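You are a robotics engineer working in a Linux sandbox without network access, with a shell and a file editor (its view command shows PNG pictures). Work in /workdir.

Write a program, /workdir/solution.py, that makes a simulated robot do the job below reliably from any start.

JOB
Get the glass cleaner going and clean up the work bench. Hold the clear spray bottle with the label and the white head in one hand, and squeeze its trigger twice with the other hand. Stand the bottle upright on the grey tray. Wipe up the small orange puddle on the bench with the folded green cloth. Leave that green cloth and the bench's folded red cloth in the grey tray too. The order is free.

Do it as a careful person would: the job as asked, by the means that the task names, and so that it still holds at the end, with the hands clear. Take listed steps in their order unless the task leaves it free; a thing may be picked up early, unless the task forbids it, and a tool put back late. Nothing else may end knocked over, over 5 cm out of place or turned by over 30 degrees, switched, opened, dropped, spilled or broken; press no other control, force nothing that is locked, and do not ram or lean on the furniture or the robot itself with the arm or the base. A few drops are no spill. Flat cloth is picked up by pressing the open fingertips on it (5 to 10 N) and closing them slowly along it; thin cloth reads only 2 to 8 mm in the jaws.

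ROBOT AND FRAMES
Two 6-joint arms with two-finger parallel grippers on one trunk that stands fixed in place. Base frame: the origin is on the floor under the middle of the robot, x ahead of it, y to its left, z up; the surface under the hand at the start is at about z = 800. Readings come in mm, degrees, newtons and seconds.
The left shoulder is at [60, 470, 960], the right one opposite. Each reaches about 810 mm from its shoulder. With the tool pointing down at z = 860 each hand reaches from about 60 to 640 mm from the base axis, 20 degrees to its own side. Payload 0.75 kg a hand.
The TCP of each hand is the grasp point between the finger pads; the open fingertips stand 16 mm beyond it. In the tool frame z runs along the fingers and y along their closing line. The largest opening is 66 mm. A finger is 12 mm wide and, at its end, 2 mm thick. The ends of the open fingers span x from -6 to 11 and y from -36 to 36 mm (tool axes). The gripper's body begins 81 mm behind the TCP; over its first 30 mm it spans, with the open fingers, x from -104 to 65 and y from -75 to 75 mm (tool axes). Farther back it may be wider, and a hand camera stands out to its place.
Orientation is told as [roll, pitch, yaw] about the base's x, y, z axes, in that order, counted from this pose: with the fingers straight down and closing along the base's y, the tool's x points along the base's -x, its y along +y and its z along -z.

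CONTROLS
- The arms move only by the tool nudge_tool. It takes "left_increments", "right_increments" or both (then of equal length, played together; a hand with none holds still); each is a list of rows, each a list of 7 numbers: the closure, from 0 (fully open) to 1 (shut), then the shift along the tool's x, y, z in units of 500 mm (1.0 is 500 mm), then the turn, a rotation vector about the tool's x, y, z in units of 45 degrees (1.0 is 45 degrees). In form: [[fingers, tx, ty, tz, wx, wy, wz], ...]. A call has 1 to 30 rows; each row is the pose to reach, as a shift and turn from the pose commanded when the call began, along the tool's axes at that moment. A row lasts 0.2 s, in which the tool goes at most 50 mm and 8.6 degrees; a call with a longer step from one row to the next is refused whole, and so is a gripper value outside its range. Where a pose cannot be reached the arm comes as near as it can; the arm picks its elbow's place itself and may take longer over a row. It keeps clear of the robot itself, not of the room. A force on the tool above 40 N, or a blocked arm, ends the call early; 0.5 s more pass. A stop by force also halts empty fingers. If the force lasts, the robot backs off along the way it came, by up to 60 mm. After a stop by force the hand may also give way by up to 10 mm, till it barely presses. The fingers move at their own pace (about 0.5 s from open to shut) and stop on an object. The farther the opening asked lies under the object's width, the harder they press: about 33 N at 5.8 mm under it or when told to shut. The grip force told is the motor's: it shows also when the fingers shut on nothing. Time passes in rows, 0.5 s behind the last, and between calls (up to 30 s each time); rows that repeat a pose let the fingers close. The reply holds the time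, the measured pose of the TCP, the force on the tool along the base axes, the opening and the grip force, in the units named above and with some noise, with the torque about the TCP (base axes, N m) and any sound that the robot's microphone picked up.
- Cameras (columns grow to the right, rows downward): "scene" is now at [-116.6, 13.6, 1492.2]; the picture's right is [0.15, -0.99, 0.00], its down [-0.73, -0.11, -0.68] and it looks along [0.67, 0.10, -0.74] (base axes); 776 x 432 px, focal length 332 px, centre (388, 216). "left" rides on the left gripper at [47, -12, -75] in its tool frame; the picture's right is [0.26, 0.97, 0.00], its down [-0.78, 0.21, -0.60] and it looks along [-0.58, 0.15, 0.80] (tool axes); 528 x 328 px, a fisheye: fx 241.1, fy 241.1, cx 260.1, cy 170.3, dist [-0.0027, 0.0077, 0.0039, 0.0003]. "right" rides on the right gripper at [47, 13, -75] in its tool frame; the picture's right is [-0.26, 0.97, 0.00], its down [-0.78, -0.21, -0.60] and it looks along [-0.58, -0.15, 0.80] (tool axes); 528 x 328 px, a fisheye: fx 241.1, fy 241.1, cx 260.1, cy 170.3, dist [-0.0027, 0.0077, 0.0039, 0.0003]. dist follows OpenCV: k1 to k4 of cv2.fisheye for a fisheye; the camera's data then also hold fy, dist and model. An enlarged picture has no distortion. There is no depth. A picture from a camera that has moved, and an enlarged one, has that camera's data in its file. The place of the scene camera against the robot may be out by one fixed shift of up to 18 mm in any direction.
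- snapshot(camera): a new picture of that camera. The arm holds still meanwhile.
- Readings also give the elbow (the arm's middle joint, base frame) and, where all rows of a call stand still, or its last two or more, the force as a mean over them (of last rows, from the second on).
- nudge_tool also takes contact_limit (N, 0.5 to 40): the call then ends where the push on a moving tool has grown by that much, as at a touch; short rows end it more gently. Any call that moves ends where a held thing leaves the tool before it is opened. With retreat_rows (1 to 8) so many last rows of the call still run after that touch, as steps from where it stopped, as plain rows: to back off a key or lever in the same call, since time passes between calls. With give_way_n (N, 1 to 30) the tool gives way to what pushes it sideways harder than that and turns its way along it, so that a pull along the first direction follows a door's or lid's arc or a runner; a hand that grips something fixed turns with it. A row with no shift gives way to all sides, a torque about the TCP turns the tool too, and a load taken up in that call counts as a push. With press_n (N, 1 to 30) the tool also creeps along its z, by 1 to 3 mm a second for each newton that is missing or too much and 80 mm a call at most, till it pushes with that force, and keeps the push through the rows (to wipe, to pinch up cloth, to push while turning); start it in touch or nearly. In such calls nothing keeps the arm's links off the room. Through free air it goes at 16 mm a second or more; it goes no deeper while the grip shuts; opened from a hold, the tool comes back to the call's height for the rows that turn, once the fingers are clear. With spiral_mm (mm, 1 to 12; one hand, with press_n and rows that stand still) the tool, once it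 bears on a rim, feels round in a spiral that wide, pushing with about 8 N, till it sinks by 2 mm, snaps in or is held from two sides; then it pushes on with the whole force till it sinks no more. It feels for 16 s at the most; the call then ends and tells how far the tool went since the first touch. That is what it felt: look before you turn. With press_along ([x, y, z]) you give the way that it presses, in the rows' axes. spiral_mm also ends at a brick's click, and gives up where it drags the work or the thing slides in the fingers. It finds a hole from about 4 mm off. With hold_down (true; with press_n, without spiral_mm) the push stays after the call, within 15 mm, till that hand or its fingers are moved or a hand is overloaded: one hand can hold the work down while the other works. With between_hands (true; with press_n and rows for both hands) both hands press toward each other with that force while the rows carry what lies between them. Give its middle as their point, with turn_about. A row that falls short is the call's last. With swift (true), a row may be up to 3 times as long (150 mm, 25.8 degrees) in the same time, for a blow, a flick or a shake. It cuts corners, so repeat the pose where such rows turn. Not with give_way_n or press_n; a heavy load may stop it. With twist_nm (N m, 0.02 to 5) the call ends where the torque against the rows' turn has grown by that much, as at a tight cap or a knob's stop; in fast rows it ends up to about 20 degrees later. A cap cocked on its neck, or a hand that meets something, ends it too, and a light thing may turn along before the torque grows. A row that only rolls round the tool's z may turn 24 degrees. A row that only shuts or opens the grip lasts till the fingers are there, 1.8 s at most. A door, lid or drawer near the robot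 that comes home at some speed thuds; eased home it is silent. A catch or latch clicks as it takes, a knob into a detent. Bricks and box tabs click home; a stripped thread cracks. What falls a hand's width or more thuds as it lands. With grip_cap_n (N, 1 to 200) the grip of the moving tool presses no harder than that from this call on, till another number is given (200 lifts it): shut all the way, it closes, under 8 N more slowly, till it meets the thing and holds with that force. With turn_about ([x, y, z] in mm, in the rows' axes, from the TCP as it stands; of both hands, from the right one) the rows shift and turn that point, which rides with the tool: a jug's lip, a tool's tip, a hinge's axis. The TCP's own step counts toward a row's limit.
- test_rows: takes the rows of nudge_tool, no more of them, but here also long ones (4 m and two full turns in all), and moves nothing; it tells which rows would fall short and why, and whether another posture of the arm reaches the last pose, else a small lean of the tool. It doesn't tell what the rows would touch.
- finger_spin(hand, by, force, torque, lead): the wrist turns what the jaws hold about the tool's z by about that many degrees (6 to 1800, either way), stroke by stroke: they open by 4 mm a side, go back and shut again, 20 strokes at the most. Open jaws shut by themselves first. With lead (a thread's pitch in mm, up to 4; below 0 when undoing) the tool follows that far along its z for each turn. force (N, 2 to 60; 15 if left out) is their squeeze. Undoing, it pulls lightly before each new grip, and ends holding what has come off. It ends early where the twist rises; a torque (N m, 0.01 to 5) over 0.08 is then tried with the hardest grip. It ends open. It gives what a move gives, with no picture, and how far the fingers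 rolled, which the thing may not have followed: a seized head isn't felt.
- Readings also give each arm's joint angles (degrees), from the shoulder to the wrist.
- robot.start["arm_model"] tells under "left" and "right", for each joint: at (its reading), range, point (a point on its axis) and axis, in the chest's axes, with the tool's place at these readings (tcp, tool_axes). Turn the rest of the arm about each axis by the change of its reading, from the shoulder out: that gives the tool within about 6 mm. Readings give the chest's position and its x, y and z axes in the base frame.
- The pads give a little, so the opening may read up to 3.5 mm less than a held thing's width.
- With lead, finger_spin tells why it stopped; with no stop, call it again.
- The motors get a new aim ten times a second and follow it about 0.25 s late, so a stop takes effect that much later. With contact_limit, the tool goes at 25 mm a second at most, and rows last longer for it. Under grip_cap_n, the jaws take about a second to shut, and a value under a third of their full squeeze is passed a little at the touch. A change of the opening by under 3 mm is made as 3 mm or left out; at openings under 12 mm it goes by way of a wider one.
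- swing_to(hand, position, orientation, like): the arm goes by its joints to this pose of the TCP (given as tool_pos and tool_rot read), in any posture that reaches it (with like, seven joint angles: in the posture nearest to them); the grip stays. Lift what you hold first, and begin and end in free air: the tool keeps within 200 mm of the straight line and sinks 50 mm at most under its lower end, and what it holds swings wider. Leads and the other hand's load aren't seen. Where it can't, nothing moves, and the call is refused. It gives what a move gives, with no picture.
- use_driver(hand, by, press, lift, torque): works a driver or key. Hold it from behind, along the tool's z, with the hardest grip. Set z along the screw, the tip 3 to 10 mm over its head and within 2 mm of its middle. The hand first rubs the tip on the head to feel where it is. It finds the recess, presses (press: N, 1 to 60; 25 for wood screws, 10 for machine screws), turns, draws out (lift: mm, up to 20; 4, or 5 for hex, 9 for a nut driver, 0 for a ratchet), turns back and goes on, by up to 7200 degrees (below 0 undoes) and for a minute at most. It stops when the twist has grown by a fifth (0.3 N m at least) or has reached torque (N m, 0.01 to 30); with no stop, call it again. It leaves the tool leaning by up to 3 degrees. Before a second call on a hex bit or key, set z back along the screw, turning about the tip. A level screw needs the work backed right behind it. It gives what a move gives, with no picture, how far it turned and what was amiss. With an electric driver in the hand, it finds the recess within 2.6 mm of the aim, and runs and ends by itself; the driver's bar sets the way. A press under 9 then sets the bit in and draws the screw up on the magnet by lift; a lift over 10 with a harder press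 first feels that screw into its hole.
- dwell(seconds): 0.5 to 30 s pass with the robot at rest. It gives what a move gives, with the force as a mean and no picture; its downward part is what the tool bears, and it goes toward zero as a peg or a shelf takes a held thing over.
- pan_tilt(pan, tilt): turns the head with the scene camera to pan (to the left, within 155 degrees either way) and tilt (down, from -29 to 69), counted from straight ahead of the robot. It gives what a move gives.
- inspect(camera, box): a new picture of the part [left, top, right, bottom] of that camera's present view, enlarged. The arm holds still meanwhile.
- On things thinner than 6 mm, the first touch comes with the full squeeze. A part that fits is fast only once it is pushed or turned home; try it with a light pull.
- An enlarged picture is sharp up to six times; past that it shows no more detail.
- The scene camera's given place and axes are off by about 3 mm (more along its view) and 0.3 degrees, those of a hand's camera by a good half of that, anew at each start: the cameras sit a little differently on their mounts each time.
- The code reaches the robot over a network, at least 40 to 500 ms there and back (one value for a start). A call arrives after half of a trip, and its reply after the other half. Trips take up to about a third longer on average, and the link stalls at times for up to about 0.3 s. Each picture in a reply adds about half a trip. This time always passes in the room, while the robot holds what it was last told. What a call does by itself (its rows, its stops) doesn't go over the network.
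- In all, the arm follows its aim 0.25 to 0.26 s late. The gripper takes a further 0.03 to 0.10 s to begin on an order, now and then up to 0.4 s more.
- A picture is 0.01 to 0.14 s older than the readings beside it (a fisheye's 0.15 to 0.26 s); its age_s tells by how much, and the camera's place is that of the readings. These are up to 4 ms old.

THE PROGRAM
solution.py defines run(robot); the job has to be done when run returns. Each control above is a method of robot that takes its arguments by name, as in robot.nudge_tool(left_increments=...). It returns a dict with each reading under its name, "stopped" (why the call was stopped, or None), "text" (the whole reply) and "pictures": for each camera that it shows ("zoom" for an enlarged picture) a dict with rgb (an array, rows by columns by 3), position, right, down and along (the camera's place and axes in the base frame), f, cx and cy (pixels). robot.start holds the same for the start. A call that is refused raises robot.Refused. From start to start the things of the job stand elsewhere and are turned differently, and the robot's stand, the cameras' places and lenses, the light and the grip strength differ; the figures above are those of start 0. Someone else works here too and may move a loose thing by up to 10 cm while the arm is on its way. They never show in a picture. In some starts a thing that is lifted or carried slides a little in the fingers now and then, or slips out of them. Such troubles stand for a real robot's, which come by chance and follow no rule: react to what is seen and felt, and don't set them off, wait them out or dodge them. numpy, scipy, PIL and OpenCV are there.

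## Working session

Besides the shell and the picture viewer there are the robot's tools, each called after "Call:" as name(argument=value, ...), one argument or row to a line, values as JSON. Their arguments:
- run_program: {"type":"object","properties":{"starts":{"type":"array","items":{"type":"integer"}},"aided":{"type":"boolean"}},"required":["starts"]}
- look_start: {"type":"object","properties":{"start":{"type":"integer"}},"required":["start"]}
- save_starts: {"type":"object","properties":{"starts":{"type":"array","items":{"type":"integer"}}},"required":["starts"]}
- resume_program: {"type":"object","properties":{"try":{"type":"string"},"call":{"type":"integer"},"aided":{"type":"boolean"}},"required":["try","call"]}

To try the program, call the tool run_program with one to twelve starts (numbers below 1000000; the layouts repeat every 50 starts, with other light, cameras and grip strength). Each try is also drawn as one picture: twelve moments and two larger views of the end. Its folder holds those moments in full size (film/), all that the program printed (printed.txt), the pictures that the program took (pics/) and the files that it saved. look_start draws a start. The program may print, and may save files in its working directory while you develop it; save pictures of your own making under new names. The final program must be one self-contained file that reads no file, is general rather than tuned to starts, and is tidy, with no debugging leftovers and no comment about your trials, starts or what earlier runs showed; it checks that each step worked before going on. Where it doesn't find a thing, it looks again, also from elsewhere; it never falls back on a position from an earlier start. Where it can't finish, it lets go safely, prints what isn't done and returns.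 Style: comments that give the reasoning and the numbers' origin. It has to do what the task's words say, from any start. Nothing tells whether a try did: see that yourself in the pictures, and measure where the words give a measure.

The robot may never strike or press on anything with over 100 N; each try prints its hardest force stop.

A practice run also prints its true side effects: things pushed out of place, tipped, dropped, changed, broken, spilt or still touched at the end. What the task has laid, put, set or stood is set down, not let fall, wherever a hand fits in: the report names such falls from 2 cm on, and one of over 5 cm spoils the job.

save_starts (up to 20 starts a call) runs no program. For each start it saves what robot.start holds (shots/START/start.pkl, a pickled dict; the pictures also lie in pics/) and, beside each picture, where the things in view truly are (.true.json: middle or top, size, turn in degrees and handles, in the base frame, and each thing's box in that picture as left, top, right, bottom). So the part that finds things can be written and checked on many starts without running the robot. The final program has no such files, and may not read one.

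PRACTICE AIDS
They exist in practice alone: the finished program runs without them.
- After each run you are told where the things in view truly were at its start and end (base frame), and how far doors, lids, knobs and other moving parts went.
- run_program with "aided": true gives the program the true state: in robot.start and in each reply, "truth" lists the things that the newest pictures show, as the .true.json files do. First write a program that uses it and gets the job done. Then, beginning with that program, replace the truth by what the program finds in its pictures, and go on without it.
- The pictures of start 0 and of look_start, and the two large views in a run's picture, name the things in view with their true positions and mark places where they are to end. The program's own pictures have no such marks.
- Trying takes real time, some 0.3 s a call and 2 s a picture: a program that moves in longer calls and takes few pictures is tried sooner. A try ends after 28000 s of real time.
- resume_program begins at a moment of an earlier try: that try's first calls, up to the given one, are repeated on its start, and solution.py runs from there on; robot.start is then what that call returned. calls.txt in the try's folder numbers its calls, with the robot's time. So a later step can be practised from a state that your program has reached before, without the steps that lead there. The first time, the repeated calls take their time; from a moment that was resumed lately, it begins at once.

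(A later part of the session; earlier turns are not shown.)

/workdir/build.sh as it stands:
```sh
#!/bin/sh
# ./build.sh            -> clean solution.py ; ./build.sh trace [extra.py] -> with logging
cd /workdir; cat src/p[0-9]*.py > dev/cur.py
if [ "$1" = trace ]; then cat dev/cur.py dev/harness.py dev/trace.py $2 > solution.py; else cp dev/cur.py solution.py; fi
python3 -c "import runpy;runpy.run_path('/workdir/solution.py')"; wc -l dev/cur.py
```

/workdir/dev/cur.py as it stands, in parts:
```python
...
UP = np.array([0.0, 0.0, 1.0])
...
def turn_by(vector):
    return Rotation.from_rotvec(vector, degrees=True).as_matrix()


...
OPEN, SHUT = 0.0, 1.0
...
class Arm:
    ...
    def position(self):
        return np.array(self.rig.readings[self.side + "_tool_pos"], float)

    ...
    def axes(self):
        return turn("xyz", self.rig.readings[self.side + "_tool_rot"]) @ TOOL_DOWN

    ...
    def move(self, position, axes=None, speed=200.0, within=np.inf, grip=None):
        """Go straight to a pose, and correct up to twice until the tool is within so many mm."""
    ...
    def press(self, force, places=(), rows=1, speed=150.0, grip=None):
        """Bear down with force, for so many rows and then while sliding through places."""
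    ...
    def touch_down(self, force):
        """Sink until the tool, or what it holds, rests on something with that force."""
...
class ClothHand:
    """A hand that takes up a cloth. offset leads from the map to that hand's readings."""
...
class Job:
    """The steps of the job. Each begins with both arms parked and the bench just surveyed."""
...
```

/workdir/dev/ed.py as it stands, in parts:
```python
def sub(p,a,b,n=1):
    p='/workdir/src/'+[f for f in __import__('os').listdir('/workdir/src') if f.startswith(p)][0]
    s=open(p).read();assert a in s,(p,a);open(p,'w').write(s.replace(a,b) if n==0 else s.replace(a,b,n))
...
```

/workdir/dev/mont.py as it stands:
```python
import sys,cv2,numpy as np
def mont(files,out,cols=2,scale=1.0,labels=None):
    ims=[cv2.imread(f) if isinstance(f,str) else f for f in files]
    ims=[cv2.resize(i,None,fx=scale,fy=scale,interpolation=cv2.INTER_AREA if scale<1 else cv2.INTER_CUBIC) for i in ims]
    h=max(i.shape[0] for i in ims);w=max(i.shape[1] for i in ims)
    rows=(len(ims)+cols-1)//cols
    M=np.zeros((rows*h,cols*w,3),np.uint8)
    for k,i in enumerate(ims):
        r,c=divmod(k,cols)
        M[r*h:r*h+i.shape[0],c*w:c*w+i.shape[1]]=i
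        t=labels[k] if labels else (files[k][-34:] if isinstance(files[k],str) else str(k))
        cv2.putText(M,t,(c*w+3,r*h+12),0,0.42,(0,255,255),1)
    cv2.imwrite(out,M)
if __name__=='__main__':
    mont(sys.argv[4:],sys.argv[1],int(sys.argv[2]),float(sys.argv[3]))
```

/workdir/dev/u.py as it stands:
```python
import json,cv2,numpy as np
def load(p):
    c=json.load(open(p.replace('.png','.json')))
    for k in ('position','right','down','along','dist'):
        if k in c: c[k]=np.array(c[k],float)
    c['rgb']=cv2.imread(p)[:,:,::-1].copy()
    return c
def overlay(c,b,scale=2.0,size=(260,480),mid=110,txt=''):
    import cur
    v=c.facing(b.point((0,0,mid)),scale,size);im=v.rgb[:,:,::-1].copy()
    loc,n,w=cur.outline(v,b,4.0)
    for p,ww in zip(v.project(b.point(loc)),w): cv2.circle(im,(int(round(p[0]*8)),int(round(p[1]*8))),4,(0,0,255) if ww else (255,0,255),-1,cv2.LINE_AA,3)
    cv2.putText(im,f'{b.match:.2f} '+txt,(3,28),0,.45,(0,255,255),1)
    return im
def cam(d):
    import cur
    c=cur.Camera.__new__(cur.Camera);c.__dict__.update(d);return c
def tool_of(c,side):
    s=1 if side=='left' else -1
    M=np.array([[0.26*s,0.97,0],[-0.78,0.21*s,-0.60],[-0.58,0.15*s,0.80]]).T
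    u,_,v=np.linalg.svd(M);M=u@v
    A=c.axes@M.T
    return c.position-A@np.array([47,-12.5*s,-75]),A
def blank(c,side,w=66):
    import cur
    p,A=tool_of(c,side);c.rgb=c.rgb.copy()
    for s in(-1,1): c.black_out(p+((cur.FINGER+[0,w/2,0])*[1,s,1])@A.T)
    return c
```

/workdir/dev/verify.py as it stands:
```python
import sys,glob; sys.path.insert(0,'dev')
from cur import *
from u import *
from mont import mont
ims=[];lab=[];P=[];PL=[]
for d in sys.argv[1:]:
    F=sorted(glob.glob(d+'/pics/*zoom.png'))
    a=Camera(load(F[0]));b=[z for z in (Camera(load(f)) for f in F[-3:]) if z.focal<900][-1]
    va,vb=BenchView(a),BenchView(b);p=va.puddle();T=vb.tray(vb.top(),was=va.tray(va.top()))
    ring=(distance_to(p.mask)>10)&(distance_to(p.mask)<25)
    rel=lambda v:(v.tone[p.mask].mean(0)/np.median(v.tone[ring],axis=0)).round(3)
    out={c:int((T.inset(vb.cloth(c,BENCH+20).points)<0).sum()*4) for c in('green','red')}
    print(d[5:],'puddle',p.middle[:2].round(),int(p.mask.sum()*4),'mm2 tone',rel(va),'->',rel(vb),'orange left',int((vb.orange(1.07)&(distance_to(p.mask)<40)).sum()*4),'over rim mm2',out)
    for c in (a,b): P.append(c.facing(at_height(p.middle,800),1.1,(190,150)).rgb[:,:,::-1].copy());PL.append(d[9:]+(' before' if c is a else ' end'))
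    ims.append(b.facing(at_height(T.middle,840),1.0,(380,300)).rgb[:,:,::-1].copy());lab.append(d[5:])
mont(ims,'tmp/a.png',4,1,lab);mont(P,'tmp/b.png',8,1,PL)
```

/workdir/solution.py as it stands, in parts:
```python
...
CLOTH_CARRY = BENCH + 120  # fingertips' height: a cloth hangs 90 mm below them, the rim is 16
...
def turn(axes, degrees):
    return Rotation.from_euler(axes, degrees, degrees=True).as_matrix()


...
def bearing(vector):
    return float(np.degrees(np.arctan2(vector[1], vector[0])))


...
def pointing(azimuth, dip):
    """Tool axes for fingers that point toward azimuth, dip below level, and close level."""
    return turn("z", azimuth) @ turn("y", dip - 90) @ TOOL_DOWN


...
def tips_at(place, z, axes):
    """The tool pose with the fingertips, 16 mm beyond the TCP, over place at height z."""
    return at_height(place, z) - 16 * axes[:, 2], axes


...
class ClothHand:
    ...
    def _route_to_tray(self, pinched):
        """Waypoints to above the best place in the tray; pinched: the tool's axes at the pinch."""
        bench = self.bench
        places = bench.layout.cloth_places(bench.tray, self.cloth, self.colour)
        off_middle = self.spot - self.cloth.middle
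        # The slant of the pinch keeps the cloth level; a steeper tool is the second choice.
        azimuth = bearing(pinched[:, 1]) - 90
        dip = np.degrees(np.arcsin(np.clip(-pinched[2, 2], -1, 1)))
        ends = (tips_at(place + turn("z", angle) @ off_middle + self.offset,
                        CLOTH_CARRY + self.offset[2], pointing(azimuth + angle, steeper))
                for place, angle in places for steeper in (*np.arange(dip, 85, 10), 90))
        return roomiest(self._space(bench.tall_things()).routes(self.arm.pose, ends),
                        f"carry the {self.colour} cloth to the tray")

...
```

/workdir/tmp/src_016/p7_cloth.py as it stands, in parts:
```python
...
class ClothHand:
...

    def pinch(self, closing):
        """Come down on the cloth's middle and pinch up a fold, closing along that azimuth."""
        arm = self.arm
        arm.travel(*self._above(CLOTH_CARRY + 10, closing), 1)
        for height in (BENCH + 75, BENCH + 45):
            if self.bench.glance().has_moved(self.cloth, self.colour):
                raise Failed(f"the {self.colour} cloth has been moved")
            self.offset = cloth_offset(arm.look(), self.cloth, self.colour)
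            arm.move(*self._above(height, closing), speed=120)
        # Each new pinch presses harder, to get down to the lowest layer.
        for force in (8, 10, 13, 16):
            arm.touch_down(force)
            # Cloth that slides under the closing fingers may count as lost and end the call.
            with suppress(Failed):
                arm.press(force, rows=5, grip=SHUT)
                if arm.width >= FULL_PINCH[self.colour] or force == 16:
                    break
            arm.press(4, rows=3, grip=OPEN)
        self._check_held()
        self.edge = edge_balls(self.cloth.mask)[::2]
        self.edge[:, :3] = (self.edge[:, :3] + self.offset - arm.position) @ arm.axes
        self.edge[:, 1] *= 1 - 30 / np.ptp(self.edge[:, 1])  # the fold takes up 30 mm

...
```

```bash
cd /workdir && cat > dev/pinches.py <<'EOF'
import re,glob,sys,numpy as np
from scipy.spatial.transform import Rotation as R
pat=re.compile(r'#(\d+) nudge_t.* ([LR])\d+p \[([^\]]*)\] \[([^\]]*)\] F\[([^\]]*)\] w([\d.]+)')
rows=[]
for f in sorted(sum((glob.glob(a+'/dev.txt') for a in sys.argv[1:]),[])):
    prev=None; col='?'; n=0
    for line in open(f):
        if line.startswith('> Job.wipe'): col='greenW'
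        if line.startswith('> Job.tidy_cloth'): col=line.split()[-1]
        if line.startswith('> ClothHand.pinch'): n=0
        m=pat.search(line)
        if not m: 
            if 'nudge' in line: prev=None
            continue
        p=np.array(eval(m[3]),float); r=eval(m[4]); w=float(m[6])
        if prev is not None and prev[2]>60 and w<30:
            ax=R.from_euler('xyz',prev[1],degrees=True).as_matrix()@np.diag([-1,1,-1])
            d=p-prev[0]; n+=1
            print(f.split('/')[1].ljust(14),col.ljust(7),m[2],'n',n,'rot',str(list(prev[1])).ljust(17),'w%5.1f'%w,'sink%5.1f'%-d[2],'drift%6.1f'%(d@ax[:,1]),'z %.1f'%prev[0][2])
        prev=(p,r,w)
EOF
python3 dev/pinches.py 'runs/01[0-7]*' 'runs/009*' | awk '{print}' | sort -k2,2 -s | cut -c1-120 | head -230
```

```text
010_start60    green   L n 1 rot [1, -37, -86]     w 13.8 sink -0.1 drift   0.3 z 829.0
010_start61    green   L n 1 rot [0, -31, -84]     w 10.9 sink  8.8 drift   2.6 z 837.4
010_start61    green   L n 2 rot [1, -33, -84]     w 12.8 sink  1.0 drift  -4.7 z 828.4
010_start66    green   L n 1 rot [2, -13, -85]     w 14.7 sink -0.7 drift   1.5 z 825.2
010_start67    green   L n 1 rot [2, -24, -88]     w 14.8 sink  0.4 drift   1.0 z 825.1
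010_start68    green   L n 1 rot [1, -31, -86]     w 16.2 sink -0.1 drift   0.6 z 824.5
011_start52    green   L n 1 rot [0, -5, -87]      w 14.8 sink  1.6 drift  -0.4 z 830.4
011_start59    green   L n 1 rot [0, -6, -81]      w 14.9 sink -0.6 drift  -0.7 z 826.4
011_start60    green   L n 1 rot [1, -21, -86]     w 14.4 sink -0.5 drift   0.3 z 828.3
011_start62    green   L n 1 rot [2, -34, -85]     w 13.7 sink  0.8 drift   0.0 z 831.1
011_start63    green   L n 1 rot [1, -26, -87]     w 14.8 sink -0.2 drift  -0.9 z 828.2
011_start64    green   L n 1 rot [0, -36, -85]     w 12.9 sink -0.1 drift   0.8 z 832.5
011_start66    green   L n 1 rot [2, -13, -85]     w 14.0 sink -0.6 drift   0.6 z 825.6
011_start69    green   L n 1 rot [0, -6, -84]      w 16.3 sink -0.0 drift  -1.4 z 826.2
010_start60    greenW  R n 1 rot [0, -1, 3]        w 15.8 sink  0.4 drift   0.3 z 824.8
010_start61    greenW  R n 1 rot [0, -1, 4]        w 15.5 sink  0.2 drift   0.6 z 826.3
010_start62    greenW  R n 1 rot [0, -1, 3]        w 26.9 sink -0.3 drift   0.0 z 825.2
010_start62    greenW  R n 2 rot [1, -3, 3]        w 14.4 sink -0.3 drift  -0.6 z 824.9
010_start66    greenW  R n 1 rot [0, -5, 3]        w 14.3 sink -0.0 drift  -0.4 z 825.1
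010_start67    greenW  R n 1 rot [1, -6, 3]        w 14.8 sink -0.2 drift   1.2 z 826.1
010_start68    greenW  R n 1 rot [0, -1, 4]        w 14.7 sink  0.6 drift   1.2 z 827.2
011_start52    greenW  R n 1 rot [1, -16, 4]       w 14.8 sink -0.4 drift   0.7 z 826.0
011_start59    greenW  R n 1 rot [0, -15, 4]       w 14.9 sink  0.7 drift   0.5 z 825.7
011_start60    greenW  R n 1 rot [0, -1, 4]        w 15.4 sink  0.4 drift   0.2 z 824.8
011_start62    greenW  R n 1 rot [0, -1, 2]        w 14.4 sink -0.7 drift  -1.1 z 825.0
011_start63    greenW  R n 1 rot [0, -1, 3]        w 15.1 sink  0.2 drift   0.4 z 825.2
011_start64    greenW  R n 1 rot [0, 0, 4]         w 15.0 sink -0.3 drift   0.5 z 824.9
011_start66    greenW  R n 1 rot [0, -5, 3]        w 14.3 sink  0.1 drift   1.3 z 824.9
011_start69    greenW  R n 1 rot [1, -6, 3]        w 17.0 sink  0.8 drift   0.3 z 824.8
010_start60    red     L n 1 rot [0, -26, -27]     w  9.4 sink -0.1 drift   0.4 z 825.0
010_start60    red     L n 1 rot [1, 0, -112]      w 12.2 sink -0.5 drift  -0.7 z 825.2
010_start61    red     L n 1 rot [0, -21, -27]     w  8.8 sink  0.8 drift  -0.7 z 823.5
010_start62    red     L n 1 rot [0, -26, -27]     w  9.0 sink  0.5 drift  -0.6 z 826.1
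010_start66    red     L n 1 rot [-2, -18, 13]     w  8.4 sink  1.3 drift  -0.5 z 824.9
010_start67    red     L n 1 rot [0, -11, -7]      w  8.9 sink -0.1 drift   2.0 z 822.9
010_start68    red     L n 1 rot [0, -26, -27]     w  8.1 sink  0.9 drift   0.6 z 824.1
011_start52    red     L n 1 rot [0, -1, -7]       w  8.7 sink  0.8 drift  -2.4 z 823.3
011_start59    red     L n 1 rot [0, -5, -7]       w 10.2 sink  0.2 drift  -0.9 z 822.1
011_start60    red     L n 1 rot [0, -26, -27]     w  9.0 sink -0.3 drift  -0.0 z 824.7
011_start62    red     L n 1 rot [0, -26, -27]     w  9.0 sink  0.5 drift  -0.5 z 826.3
011_start63    red     L n 1 rot [0, -26, -27]     w  8.8 sink  0.3 drift  -0.2 z 824.3
011_start64    red     L n 1 rot [0, -21, -27]     w  9.1 sink  0.9 drift  -0.7 z 823.7
011_start66    red     L n 1 rot [-2, -17, 14]     w  8.8 sink  1.5 drift  -0.4 z 825.0
011_start69    red     L n 1 rot [0, -11, -7]      w  9.9 sink  1.0 drift  -1.2 z 824.3
013_start150   green   L n 1 rot [2, -14, -86]     w 14.2 sink  0.3 drift  -0.8 z 829.1
013_start152   green   L n 1 rot [0, -6, -84]      w 14.8 sink  1.4 drift   0.4 z 830.9
013_start152   green   L n 1 rot [0, 0, -87]       w 14.6 sink  1.2 drift   1.5 z 829.2
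013_start153   green   L n 1 rot [2, -14, -86]     w 15.6 sink -0.5 drift   0.2 z 828.6
013_start153   green   L n 1 rot [0, 0, -72]       w 14.6 sink  0.4 drift  -0.5 z 830.1
013_start154   green   L n 1 rot [0, -21, -87]     w 15.7 sink -0.1 drift   0.7 z 826.9
013_start154   green   L n 1 rot [0, -21, -80]     w 16.8 sink  0.4 drift   1.2 z 827.2
013_start155   green   L n 1 rot [1, -27, -84]     w 15.1 sink -0.2 drift   0.5 z 826.7
013_start157   green   L n 1 rot [2, -8, -85]      w 14.4 sink  1.7 drift  -0.9 z 830.4
013_start158   green   L n 1 rot [1, -16, -85]     w 13.9 sink  1.4 drift   1.4 z 820.1
013_start158   green   L n 1 rot [0, 0, -104]      w 17.6 sink  7.8 drift   0.5 z 833.0
013_start160   green   L n 1 rot [0, -21, -84]     w 15.1 sink -0.4 drift   0.6 z 829.1
013_start160   green   L n 1 rot [0, 0, -111]      w 18.4 sink  1.7 drift   2.2 z 835.5
017_start239   green   L n 1 rot [1, -36, -86]     w  9.6 sink  4.0 drift   1.4 z 822.9
017_start239   green   L n 2 rot [1, -37, -86]     w 11.6 sink  1.8 drift   7.9 z 822.1
017_start239   green   L n 3 rot [2, -40, -86]     w 11.9 sink  3.5 drift   6.4 z 821.6
013_start150   greenW  R n 1 rot [0, 0, 3]         w 14.8 sink  0.5 drift   0.9 z 826.6
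013_start152   greenW  R n 1 rot [0, -16, 3]       w 14.8 sink -0.1 drift  -0.2 z 826.6
013_start153   greenW  R n 1 rot [0, -16, 3]       w 14.6 sink  0.3 drift  -0.1 z 825.4
013_start154   greenW  R n 1 rot [0, 0, 4]         w 16.8 sink  0.8 drift  -0.1 z 824.8
013_start155   greenW  R n 1 rot [0, 0, 3]         w 15.1 sink  0.1 drift   0.6 z 825.0
013_start157   greenW  R n 1 rot [2, -8, 3]        w 14.8 sink -0.0 drift   0.6 z 826.0
013_start157   greenW  R n 1 rot [0, 0, 5]         w 14.8 sink -0.4 drift   0.8 z 825.4
013_start158   greenW  R n 1 rot [0, -1, 3]        w 15.0 sink  0.1 drift   0.1 z 825.0
013_start160   greenW  R n 1 rot [0, -1, 4]        w 15.1 sink -0.0 drift  -0.2 z 824.8
017_start239   greenW  R n 1 rot [0, 0, 5]         w 14.6 sink -0.0 drift   0.4 z 826.9
013_start150   red     L n 1 rot [0, -22, -28]     w  9.0 sink  0.9 drift  -1.0 z 824.9
013_start152   red     L n 1 rot [0, -1, -8]       w  9.7 sink  0.7 drift  -2.3 z 823.2
013_start152   red     L n 1 rot [1, -6, -96]      w  8.6 sink -1.7 drift   2.9 z 824.1
013_start153   red     L n 1 rot [0, -6, -7]       w  9.1 sink -0.5 drift   0.2 z 822.2
013_start153   red     L n 1 rot [0, -1, 0]        w  9.1 sink -0.1 drift   0.4 z 821.5
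013_start153   red     L n 1 rot [-1, 0, 18]       w  9.1 sink -0.0 drift   0.1 z 826.3
013_start154   red     L n 1 rot [0, -26, -26]     w  9.6 sink -0.2 drift   0.0 z 824.7
013_start154   red     L n 1 rot [0, -26, -27]     w  9.6 sink -0.2 drift  -0.5 z 825.1
013_start155   red     L n 1 rot [0, -26, -27]     w 10.4 sink  0.3 drift  -0.9 z 823.7
013_start157   red     L n 1 rot [0, -6, -8]       w  7.8 sink  0.9 drift  -0.9 z 824.1
013_start158   red     L n 1 rot [0, -26, -27]     w  6.8 sink  2.4 drift   0.3 z 824.0
013_start158   red     L n 2 rot [0, -26, -28]     w  7.2 sink  1.6 drift   9.2 z 823.1
013_start158   red     L n 3 rot [0, -27, -28]     w  8.0 sink  1.7 drift   9.8 z 823.2
013_start160   red     L n 1 rot [0, -26, -27]     w  9.2 sink -0.1 drift   0.1 z 825.1
017_start239   red     L n 1 rot [-1, -29, -27]    w  0.9 sink  5.4 drift   1.1 z 828.0
017_start239   red     L n 2 rot [-1, -30, -28]    w  0.0 sink  5.1 drift   9.7 z 827.6
017_start239   red     L n 3 rot [-1, -30, -28]    w  0.0 sink  4.9 drift   9.7 z 827.5
017_start239   red     L n 4 rot [-1, -31, -28]    w  0.0 sink  5.3 drift  10.6 z 827.5
017_start239   red     L n 1 rot [0, -29, -35]     w  0.0 sink  5.6 drift   0.5 z 826.9
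017_start239   red     L n 2 rot [0, -30, -36]     w  1.9 sink  4.9 drift   9.3 z 826.3
017_start239   red     L n 3 rot [0, -31, -36]     w  0.0 sink  5.0 drift  11.2 z 826.1
017_start239   red     L n 4 rot [0, -31, -36]     w  3.9 sink  4.7 drift  10.6 z 825.9
```

```bash
cd /workdir && cp -r src tmp/src_017 && cat dev/ed.py && cat src/p1*.py
```

```text
def sub(p,a,b,n=1):
    p='/workdir/src/'+[f for f in __import__('os').listdir('/workdir/src') if f.startswith(p)][0]
    s=open(p).read();assert a in s,(p,a);open(p,'w').write(s.replace(a,b) if n==0 else s.replace(a,b,n))
def cut(p,a,b,new):
    p='/workdir/src/'+[f for f in __import__('os').listdir('/workdir/src') if f.startswith(p)][0]
    s=open(p).read();i=s.index(a);j=s.index(b,i) if b else len(s);open(p,'w').write(s[:i]+new+s[j:])

# ------------------------------------------------------------------ geometry

def turn(axes, degrees):
    return Rotation.from_euler(axes, degrees, degrees=True).as_matrix()


def turn_by(vector):
    return Rotation.from_rotvec(vector, degrees=True).as_matrix()


def turn_vector(matrix):
    return Rotation.from_matrix(matrix).as_rotvec(degrees=True)


def wrap(degrees, period=360.0):
    return (degrees + period / 2) % period - period / 2


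def bearing(vector):
    return float(np.degrees(np.arctan2(vector[1], vector[0])))


def heading(degrees):
    return np.array([np.cos(np.radians(degrees)), np.sin(np.radians(degrees)), 0.0])


def unit(vector):
    return vector / np.maximum(np.linalg.norm(vector, axis=-1, keepdims=True), 1e-9)


def at_height(point, z):
    return np.array([point[0], point[1], z], float)


def apart(a, b):
    """Distance of two places as seen from above."""
    return float(np.hypot(a[0] - b[0], a[1] - b[1]))


def rings(*levels):
    """Points of a round upright shape from (radius, z) pairs."""
    return np.array([r * heading(a) + z * UP for r, z in levels for a in range(0, 360, 15)])


def between(start, end, shift, angle=15.0):
    """Evenly spaced poses after start up to end, at most shift and angle apart."""
    way, spin = end[0] - start[0], turn_vector(start[1].T @ end[1])
    count = int(np.ceil(max(np.linalg.norm(way) / shift, np.linalg.norm(spin) / angle, 1)))
    return [(start[0] + way * k / count, start[1] @ turn_by(spin * k / count))
            for k in range(1, count + 1)]


def through(start, waypoints, shift, angle=15.0):
    """Poses after start along straight lines through waypoints, at most shift and angle apart."""
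    poses = [start]
    for waypoint in waypoints:
        poses += between(poses[-1], waypoint, shift, angle)
    return poses[1:]


TOOL_DOWN = np.diag([-1.0, 1.0, -1.0])


def pointing(azimuth, dip):
    """Tool axes for fingers that point toward azimuth, dip below level, and close level."""
    return turn("z", azimuth) @ turn("y", dip - 90) @ TOOL_DOWN


# Link lengths and joint ranges as robot.start["arm_model"] gives them. The upper arm is
# an L of 300 by 60 mm. Joints here: waist, shoulder, elbow, forearm, wrist, roll.
SHOULDERS = {"left": np.array([60.0, 470.0, 960.0]), "right": np.array([60.0, -470.0, 960.0])}
UPPER_ARM = np.array([60.0, 0.0, 300.0])
FOREARM, HAND = 300.0, 200.0
JOINT_LOW = np.array([-175.0, -104.0, 2.0, -175.0, -105.0, -175.0])
JOINT_HIGH = np.array([175.0, 70.0, 178.0, 175.0, 126.0, 175.0])


def arm_points(side, q):
    """Elbow, wrist, TCP and tool axes at the joint angles q."""
    elbow = SHOULDERS[side] + turn("ZY", q[:2]) @ UPPER_ARM
    forearm = turn("ZY", [q[0], q[1] + q[2] - 90])
    wrist = elbow + FOREARM * forearm[:, 0]
    tool = forearm @ turn("XYX", q[3:]) @ turn("y", 90)
    return elbow, wrist, wrist + HAND * tool[:, 2], tool


def tool_pose(side, q):
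    return arm_points(side, q)[2:]


def joint_angles(side, position, axes, bend):
    """Joint angles for a tool pose with the wrist bent down (bend 1) or up (-1), or None."""
    reach = position - HAND * axes[:, 2] - SHOULDERS[side]
    span, upper = np.linalg.norm(reach), np.linalg.norm(UPPER_ARM)
    if not 60 < span < upper + FOREARM - 0.5:
        return None

    def corner(near, far):
        return np.degrees(np.arccos((near**2 + span**2 - far**2) / (2 * near * span)))

    rise = np.degrees(np.arcsin(reach[2] / span))
    shoulder = bearing(UPPER_ARM[::2]) - rise - corner(upper, FOREARM)
    slope = corner(FOREARM, upper) - rise
    hand = turn("ZY", [bearing(reach), slope]).T @ axes
    wrist = bend * np.degrees(np.arccos(np.clip(hand[0, 2], -1, 1)))
    twist = bearing([-bend * hand[2, 2], bend * hand[1, 2]])
    rest = turn("XY", [twist, wrist]).T @ hand
    return np.array([bearing(reach), shoulder, 90 + slope - shoulder,
                     twist, wrist, bearing(rest[1:, 1])])


def reaches(side, position, axes, bend):
    """Whether the pose is within the arm's range, with room left for corrections."""
    q = joint_angles(side, position, axes, bend)
    # The arm is straight at an elbow angle of 11; 34 leaves 12 mm of stretch.
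    return q is not None and q[2] > 34 and bool(np.all((q > JOINT_LOW + 2) & (q < JOINT_HIGH - 2)))


def way_up(side, q):
    """Joint angles from q on, turning only the shoulder, until the hand is above everything."""
    way = [q]
    while tool_pose(side, way[-1])[0][2] < SAFE_HEIGHT and way[-1][1] > JOINT_LOW[1] + 8:
        way.append(way[-1] - [0, 3, 0, 0, 0, 0])
    return way


# The open gripper as balls (x, y, z, radius) in the tool frame, after its given outline.
HAND_BALLS = np.array(
    [(0, s * y, z, r) for s in (-1, 1) for y, z, r in ((35, 8, 8), (44, -28, 16), (52, -62, 24))]
    + [(0, y, -93, 30) for y in (-54, -27, 0, 27, 54)]                  # the fingers' rail
    + [(47, 0, -78, 24), (-45, 0, -105, 28), (-80, 0, -106, 33)]        # camera and bracket
    + [(0, 0, z, 35) for z in (-135, -170, -200)], float)               # wrist motors

# A finger's corners in the tool frame, y counted outward from its pad.
FINGER = np.array([(x, y, z)
                   for xs, ys, z in (((-4, 8), (0, 4), 16), ((-14, 14), (5, 26), -22),
                                     ((-20, 27), (8, 55), -50), ((-20, 20), (12, 55), -75))
                   for x in xs for y in ys], float)


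def arm_balls(side, position, axes):
    """The gripper and the arm at a tool pose, as balls (x, y, z, radius) in the base frame."""
    balls = np.c_[position + HAND_BALLS[:, :3] @ axes.T, HAND_BALLS[:, 3]]
    q = joint_angles(side, position, axes, 1)
    if q is None:
        return balls
    elbow, wrist = arm_points(side, q)[:2]
    links = np.r_[np.linspace(wrist, elbow, 8), np.linspace(elbow, SHOULDERS[side], 8)]
    return np.r_[balls, np.c_[links, np.repeat([38.0, 58.0], 8)]]


def gap(balls, others):
    """The least distance between two sets of balls."""
    if not len(balls) or not len(others):
        return np.inf
    centres = np.linalg.norm(balls[:, None, :3] - others[None, :, :3], axis=2)
    return float((centres - balls[:, None, 3] - others[None, :, 3]).min())
```

```bash
cd /workdir && python3 - <<'EOF'
import sys; sys.path.insert(0,'dev')
from ed import *
sub('p7','''    def pinch(self, closing):
''','''    def _open_and_level(self, touched):
        """Let go of a poor pinch, begun at the height touched, and level the fingertips.

        If the tool is tilted unlike its reading, only the lower finger bears: the hand sinks as
        that finger goes its 30 mm inward, and is pushed away by it as it opens. A level hand
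        keeps within 2 mm. It may also have sunk into a crease, hence 7 degrees at most.
        """
        arm, (shut, axes) = self.arm, self.arm.pose
        arm.press(4, rows=3, grip=OPEN)
        sunk, aside = touched - shut[2], (arm.position - shut) @ axes[:, 1]
        if min(sunk, abs(aside)) > 2:
            tilt = np.copysign(min(np.degrees(sunk / 30), 7), aside)
            arm.move(shut + 25 * UP, turn_by(tilt * np.cross(UP, axes[:, 1])) @ axes, speed=80)

    def pinch(self, closing):
''')
sub('p7','''            arm.touch_down(force)
            # Cloth that''','''            arm.touch_down(force)
            touched = arm.position[2]
            # Cloth that''')
sub('p7','''                    break
            arm.press(4, rows=3, grip=OPEN)
''','''                    break
            self._open_and_level(touched)
''')
EOF
./build.sh trace; sed -n 44,95p src/p7_cloth.py
```

```text
1746 dev/cur.py
        with suppress(Failed):
            plan_pinch(self.arm.side, self.spot + 20 * outward, closing, self.bench.tall_things())
            return True
        return False

    def _open_and_level(self, touched):
        """Let go of a poor pinch, begun at the height touched, and level the fingertips.

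        If the tool is tilted unlike its reading, only the lower finger bears: the hand sinks as
        that finger goes its 30 mm inward, and is pushed away by it as it opens. A level hand
        keeps within 2 mm. It may also have sunk into a crease, hence 7 degrees at most.
        """
        arm, (shut, axes) = self.arm, self.arm.pose
        arm.press(4, rows=3, grip=OPEN)
        sunk, aside = touched - shut[2], (arm.position - shut) @ axes[:, 1]
        if min(sunk, abs(aside)) > 2:
            tilt = np.copysign(min(np.degrees(sunk / 30), 7), aside)
            arm.move(shut + 25 * UP, turn_by(tilt * np.cross(UP, axes[:, 1])) @ axes, speed=80)

    def pinch(self, closing):
        """Come down on the cloth's middle and pinch up a fold, closing along that azimuth."""
        arm = self.arm
        arm.travel(*self._above(CLOTH_CARRY + 10, closing), 1)
        for height in (BENCH + 75, BENCH + 45):
            if self.bench.glance().has_moved(self.cloth, self.colour):
                raise Failed(f"the {self.colour} cloth has been moved")
            self.offset = cloth_offset(arm.look(), self.cloth, self.colour)
            arm.move(*self._above(height, closing), speed=120)
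        # Each new pinch presses harder, to get down to the lowest layer.
        for force in (8, 10, 13, 16):
            arm.touch_down(force)
            touched = arm.position[2]
            # Cloth that slides under the closing fingers may count as lost and end the call.
            with suppress(Failed):
                arm.press(force, rows=5, grip=SHUT)
                if arm.width >= FULL_PINCH[self.colour] or force == 16:
                    break
            self._open_and_level(touched)
        self._check_held()
        self.edge = edge_balls(self.cloth.mask)[::2]
        self.edge[:, :3] = (self.edge[:, :3] + self.offset - arm.position) @ arm.axes
        self.edge[:, 1] *= 1 - 30 / np.ptp(self.edge[:, 1])  # the fold takes up 30 mm

    def _drag(self, poses, force=5):
        self.arm.press(force, [position for position, _ in poses])
        self._check_held()

    def _drag_to(self, places, what, keep_off=NO_BALLS):
        """Slide the cloth to the first of places that is free and clear of keep_off."""
        space, beside = self._space(self.bench.all_things(self.cloth)), self._space(keep_off)
        ends = (pose for pose in map(self._level, places) if beside.room(pose) > TIGHT)
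        self._drag(roomiest(space.routes(self.arm.pose, ends), what))
```

Call:
run_program(
  starts=[239,289,158],
  aided=true,
)

```text
start 239: the program ran to its end; ended at 291 s after 179 calls; force stops 0; side effects: none; picture: runs/018_start239/film.png
truly, at the start (base frame, mm): labelled spray bottle middle [480.0, -50.0, 882.0], turned -90.0 degrees; labelled spray trigger middle [480.0, -25.0, 974.0], turned to -0.0 degrees (shut 0.0, open 22.0); tray middle [322.0, 49.0, 808.0], turned 85.0 degrees; cleaning cloth middle [504.0, -203.0, 809.0], its own corners [[445.0, -104.0, 802.0], [444.0, -120.0, 807.0], [429.0, -119.0, 810.0], [454.0, -108.0, 816.0]], 29% lying open; cleaning cloth middle [569.0, 69.0, 806.0], its own corners [[516.0, 141.0, 802.0], [512.0, 130.0, 802.0], [512.0, 132.0, 806.0], [521.0, 139.0, 807.0]], 27% lying open; labelled spray head middle [480.0, -44.0, 906.0], turned -90.0 degrees; top left drawer middle [440.0, 335.0, 667.0], slid to 0.0 (shut 0.0, open 400.0)
truly, at the end (base frame, mm): labelled spray bottle middle [267.0, -15.0, 886.0], turned -91.0 degrees; labelled spray trigger middle [267.0, 10.0, 978.0], turned to -0.0 degrees (shut 0.0, open 22.0); tray middle [322.0, 49.0, 808.0], turned 85.0 degrees; cleaning cloth middle [366.0, 74.0, 822.0], its own corners [[360.0, 164.0, 808.0], [361.0, 152.0, 811.0], [328.0, 166.0, 808.0], [338.0, 164.0, 818.0]], 24% lying open; cleaning cloth middle [275.0, 87.0, 821.0], its own corners [[242.0, 156.0, 824.0], [226.0, 144.0, 837.0], [223.0, 148.0, 841.0], [233.0, 153.0, 843.0]], 20% lying open
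truly, parts that move: labelled spray trigger turns from 0 (shut) to 22 (open) degrees: -0 at the start, -0 to 22 on the way, -0 at the end; top left drawer slides from 0 (shut) to 400 (open) mm: 0 at the start, 0 to 0 on the way, 0 at the end; hand wash bottle pump slides from 0 (shut) to 13 (open) mm: -0 at the start, -0 to -0 on the way, -0 at the end; right cupboard door turns from 0 (shut) to 95 (open) degrees: 0 at the start, 0 to 0 on the way, 0 at the end; left cupboard door turns from 0 (shut) to 95 (open) degrees: 0 at the start, 0 to 0 on the way, 0 at the end; top right drawer slides from 0 (shut) to 400 (open) mm: 0 at the start, 0 to 0 on the way, 0 at the end
All steps are done.
real 1241

start 289: the program ran to its end; ended at 399 s after 215 calls; force stops 0; side effects: none; picture: runs/018_start289/film.png
truly, at the start (base frame, mm): labelled spray bottle middle [480.0, -50.0, 882.0], turned -90.0 degrees; labelled spray trigger middle [480.0, -25.0, 974.0], turned to -0.0 degrees (shut 0.0, open 22.0); tray middle [322.0, 49.0, 808.0], turned 85.0 degrees; cleaning cloth middle [504.0, -203.0, 809.0], its own corners [[445.0, -104.0, 802.0], [444.0, -120.0, 807.0], [429.0, -119.0, 810.0], [454.0, -108.0, 816.0]], 29% lying open; cleaning cloth middle [569.0, 69.0, 806.0], its own corners [[516.0, 141.0, 802.0], [512.0, 130.0, 802.0], [512.0, 132.0, 806.0], [521.0, 139.0, 807.0]], 27% lying open; labelled spray head middle [480.0, -44.0, 906.0], turned -90.0 degrees; top left drawer middle [440.0, 335.0, 667.0], slid to 0.0 (shut 0.0, open 400.0)
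truly, at the end (base frame, mm): labelled spray bottle middle [259.0, -21.0, 886.0], turned -89.0 degrees; labelled spray trigger middle [258.0, 4.0, 978.0], turned to -0.0 degrees (shut 0.0, open 22.0); tray middle [322.0, 49.0, 808.0], turned 85.0 degrees; cleaning cloth middle [356.0, 59.0, 815.0], its own corners [[317.0, 155.0, 806.0], [294.0, 134.0, 813.0], [285.0, 143.0, 819.0], [312.0, 155.0, 827.0]], 27% lying open; cleaning cloth middle [282.0, 72.0, 829.0], its own corners [[228.0, 80.0, 812.0], [234.0, 105.0, 805.0], [225.0, 121.0, 817.0], [231.0, 123.0, 815.0]], 19% lying open
truly, parts that move: labelled spray trigger turns from 0 (shut) to 22 (open) degrees: -0 at the start, -0 to 22 on the way, -0 at the end; top left drawer slides from 0 (shut) to 400 (open) mm: 0 at the start, 0 to 0 on the way, 0 at the end; hand wash bottle pump slides from 0 (shut) to 13 (open) mm: -0 at the start, -0 to -0 on the way, -0 at the end; right cupboard door turns from 0 (shut) to 95 (open) degrees: 0 at the start, 0 to 0 on the way, 0 at the end; left cupboard door turns from 0 (shut) to 95 (open) degrees: 0 at the start, 0 to 0 on the way, 0 at the end; top right drawer slides from 0 (shut) to 400 (open) mm: 0 at the start, 0 to 0 on the way, 0 at the end
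All steps are done.
real 1805

start 158: the program ran to its end; ended at 326 s after 192 calls; force stops 0; side effects: none; picture: runs/018_start158/film.png
truly, at the start (base frame, mm): labelled spray bottle middle [480.0, -50.0, 882.0], turned -90.0 degrees; labelled spray trigger middle [480.0, -25.0, 974.0], turned to -0.0 degrees (shut 0.0, open 22.0); tray middle [333.0, 165.0, 808.0], turned 83.0 degrees; cleaning cloth middle [504.0, -203.0, 809.0], its own corners [[445.0, -104.0, 802.0], [444.0, -120.0, 807.0], [429.0, -119.0, 810.0], [454.0, -108.0, 816.0]], 29% lying open; cleaning cloth middle [569.0, 69.0, 806.0], its own corners [[516.0, 141.0, 802.0], [512.0, 130.0, 802.0], [512.0, 132.0, 806.0], [521.0, 139.0, 807.0]], 27% lying open; labelled spray head middle [480.0, -44.0, 906.0], turned -90.0 degrees; top left drawer middle [440.0, 335.0, 667.0], slid to 0.0 (shut 0.0, open 400.0)
truly, at the end (base frame, mm): labelled spray bottle middle [271.0, 90.0, 886.0], turned -91.0 degrees; labelled spray trigger middle [271.0, 115.0, 978.0], turned to -0.0 degrees (shut 0.0, open 22.0); tray middle [333.0, 165.0, 808.0], turned 83.0 degrees; cleaning cloth middle [383.0, 177.0, 821.0], its own corners [[362.0, 264.0, 814.0], [368.0, 254.0, 815.0], [344.0, 273.0, 808.0], [366.0, 279.0, 829.0]], 23% lying open; cleaning cloth middle [307.0, 196.0, 819.0], its own corners [[248.0, 235.0, 806.0], [252.0, 251.0, 805.0], [247.0, 248.0, 812.0], [250.0, 254.0, 812.0]], 23% lying open; labelled spray head middle [271.0, 96.0, 910.0], turned -90.0 degrees
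truly, parts that move: labelled spray trigger turns from 0 (shut) to 22 (open) degrees: -0 at the start, -0 to 22 on the way, -0 at the end; top left drawer slides from 0 (shut) to 400 (open) mm: 0 at the start, 0 to 0 on the way, 0 at the end; hand wash bottle pump slides from 0 (shut) to 13 (open) mm: -0 at the start, -0 to -0 on the way, -0 at the end; right cupboard door turns from 0 (shut) to 95 (open) degrees: 0 at the start, 0 to 0 on the way, 0 at the end; left cupboard door turns from 0 (shut) to 95 (open) degrees: 0 at the start, 0 to 0 on the way, 0 at the end; top right drawer slides from 0 (shut) to 400 (open) mm: 0 at the start, 0 to 0 on the way, 0 at the end
All steps are done.
real 1470
```

```bash
cd /workdir && ./build.sh && python3 dev/pinches.py 'runs/018*'; grep -E "^(>|!)|SURVEY" runs/018_start289/dev.txt | cut -c1-260; python3 dev/verify.py runs/018_*
```

```text
1746 dev/cur.py
018_start158   greenW  R n 1 rot [0, -1, 3]        w 14.8 sink -0.5 drift   0.6 z 825.0
018_start158   red     L n 1 rot [0, -26, -27]     w  7.9 sink  1.8 drift   0.4 z 823.7
018_start158   green   L n 1 rot [0, -20, -84]     w 14.2 sink  1.4 drift   1.4 z 820.0
018_start158   red     L n 1 rot [0, 0, -85]       w 12.7 sink  0.5 drift  -0.5 z 825.4
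018_start239   greenW  R n 1 rot [0, -1, 5]        w 14.8 sink -0.0 drift   0.2 z 826.5
018_start239   red     L n 1 rot [-1, -29, -27]    w  1.2 sink  5.1 drift   2.3 z 827.9
018_start239   red     L n 2 rot [7, -33, -30]     w  8.7 sink  1.1 drift   1.2 z 827.1
018_start239   green   L n 1 rot [0, -35, -86]     w 10.2 sink  4.0 drift  -0.5 z 823.1
018_start239   green   L n 2 rot [11, -40, -92]    w 14.2 sink  0.9 drift   0.2 z 821.3
018_start289   greenW  R n 1 rot [0, -1, 5]        w 14.6 sink -0.1 drift   0.9 z 826.4
018_start289   red     L n 1 rot [-1, -29, -27]    w  0.8 sink  5.0 drift   1.1 z 827.8
018_start289   red     L n 2 rot [7, -34, -31]     w  8.7 sink  0.7 drift  -0.2 z 827.1
018_start289   green   L n 1 rot [1, -36, -86]     w 11.1 sink  4.2 drift   2.2 z 823.0
018_start289   green   L n 2 rot [12, -40, -92]    w 14.6 sink  0.2 drift   0.3 z 821.2
018_start289   red     L n 1 rot [0, 0, -42]       w 12.7 sink  1.7 drift   1.5 z 824.2
018_start289   red     L n 2 rot [-1, -2, -42]     w  9.1 sink  2.1 drift   2.5 z 824.5
> Job.work
> Job.clear_and_survey
  SURVEY tray (array([308.,  52.]), 85) bottle (array([466. , -44.6, 800. ]), 87) ('green', (array([ 489.8, -192.7]), 24904, 94, 0.0)) ('red', (array([553.3,  72. ]), 15268, 173, 0.0)) wiped False {'green': np.False_, 'red': np.False_}
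> Job.wipe
> ClothHand.pinch 94.08561658859253
> ClothHand.wipe
> ClothHand.slide_toward
> Job.clear_and_survey
  SURVEY tray (array([308.,  52.]), 85) bottle (array([466.1, -44.3, 800. ]), 87) ('green', (array([ 304.9, -184. ]), 23580, 95, 0.0)) ('red', (array([553.3,  72. ]), 15264, 173, 0.0)) wiped True {'green': np.False_, 'red': np.False_}
> Job.tidy_cloth red
> ClothHand.pinch 262.87498474121094
> ClothHand.lay_in_tray
> Job.clear_and_survey
  SURVEY tray (array([310.,  54.]), 85) bottle (array([466.1, -44.3, 800. ]), 87) ('green', (array([ 304.9, -184. ]), 23568, 95, 0.0)) ('red', (array([294.3, 130.8]), 10880, 145, 0.99)) wiped True {'green': np.False_, 'red': np.True_}
> Job.tidy_cloth green
> ClothHand.pinch 185.04245138168335
> ClothHand.lay_in_tray
> Job.clear_and_survey
  SURVEY tray (array([310.,  54.]), 85) bottle (array([466. , -44.6, 800. ]), 87) ('green', (array([354.5,  68.5]), 20480, 85, 1.0)) ('red', (array([267.1, 139. ]), 10168, 138, 0.89)) wiped True {'green': np.True_, 'red': np.False_}
> Job.tidy_cloth red
> ClothHand.pinch 227.60256576538086
> ClothHand.lay_in_tray
> Job.clear_and_survey
  SURVEY tray (array([310.,  52.]), 85) bottle (array([466. , -44.7, 800. ]), 87) ('green', (array([361.5,  57.7]), 17576, 93, 1.0)) ('red', (array([285.8,  72.8]), 12456, 2, 1.0)) wiped True {'green': np.True_, 'red': np.True_}
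> Job.prime
> BottleHand.take 92.05290621885004
> BottleHand.present
> BottleHand.check_grip
> BottleHand.check_grip
> BottleHand.check_grip
> BottleHand.stand_in_tray
> Job.clear_and_survey
  SURVEY tray (array([310.,  52.]), 85) bottle (array([250.1, -16.7, 804. ]), 90) ('green', (array([364.1,  89.9]), 11724, 93, 1.0)) ('red', (array([285.8,  72.8]), 12496, 2, 1.0)) wiped True {'green': np.True_, 'red': np.True_}
018_start158 puddle [ 345. -147.] 2400 mm2 tone [0.904 0.722 0.533] -> [0.997 0.998 0.998] orange left 0 over rim mm2 {'green': 0, 'red': 0}
018_start239 puddle [ 347. -145.] 1876 mm2 tone [0.888 0.723 0.555] -> [1.    0.999 0.998] orange left 0 over rim mm2 {'green': 608, 'red': 0}
018_start289 puddle [ 341. -142.] 1724 mm2 tone [0.894 0.737 0.565] -> [0.997 0.997 0.996] orange left 0 over rim mm2 {'green': 0, 'red': 0}
```

View /workdir/tmp/a.png

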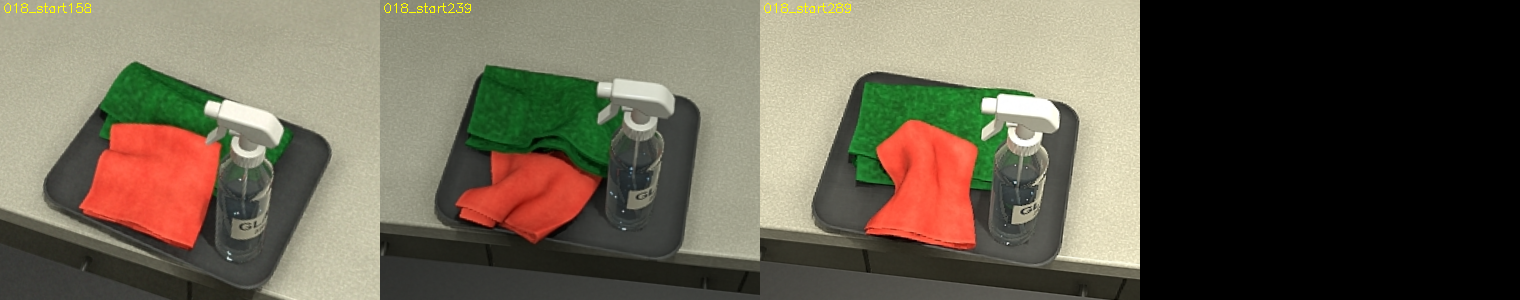

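```bash
cd /workdir && python3 - <<'EOF'
import sys; sys.path.insert(0,'dev')
from ed import *
sub('p7','''        azimuth = bearing(pinched[:, 1]) - 90
        dip = np.degrees(np.arcsin(np.clip(-pinched[2, 2], -1, 1)))
        ends = (tips_at(place + turn("z", angle) @ off_middle + self.offset,
                        CLOTH_CARRY + self.offset[2], pointing(azimuth + angle, steeper))
                for place, angle in places for steeper in (*np.arange(dip, 85, 10), 90))
''','''        slant = np.degrees(np.arccos(np.clip(-pinched[2, 2], -1, 1)))
        tilts = [pinched @ turn("y", steeper) for steeper in np.arange(0, slant + 5, 10)]
        ends = (tips_at(place + turn("z", angle) @ off_middle + self.offset,
                        CLOTH_CARRY + self.offset[2], turn("z", angle) @ axes)
                for place, angle in places for axes in tilts)
''')
EOF
./build.sh && python3 - <<'EOF'
import runpy,numpy as np
S=runpy.run_path('/workdir/solution.py')
print(np.abs(S['turn']('z',20)@S['pointing'](-27,60)@S['turn']('y',20)-S['pointing'](-7,80)).max())
EOF
awk 'length>100' solution.py | wc -l; grep -n "truth\|open(\|pickle" solution.py; python3 -m pyflakes solution.py 2>&1 | head
```

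```text
1746 dev/cur.py
3.3306690738754696e-16
0
python3.13: No module named pyflakes
```

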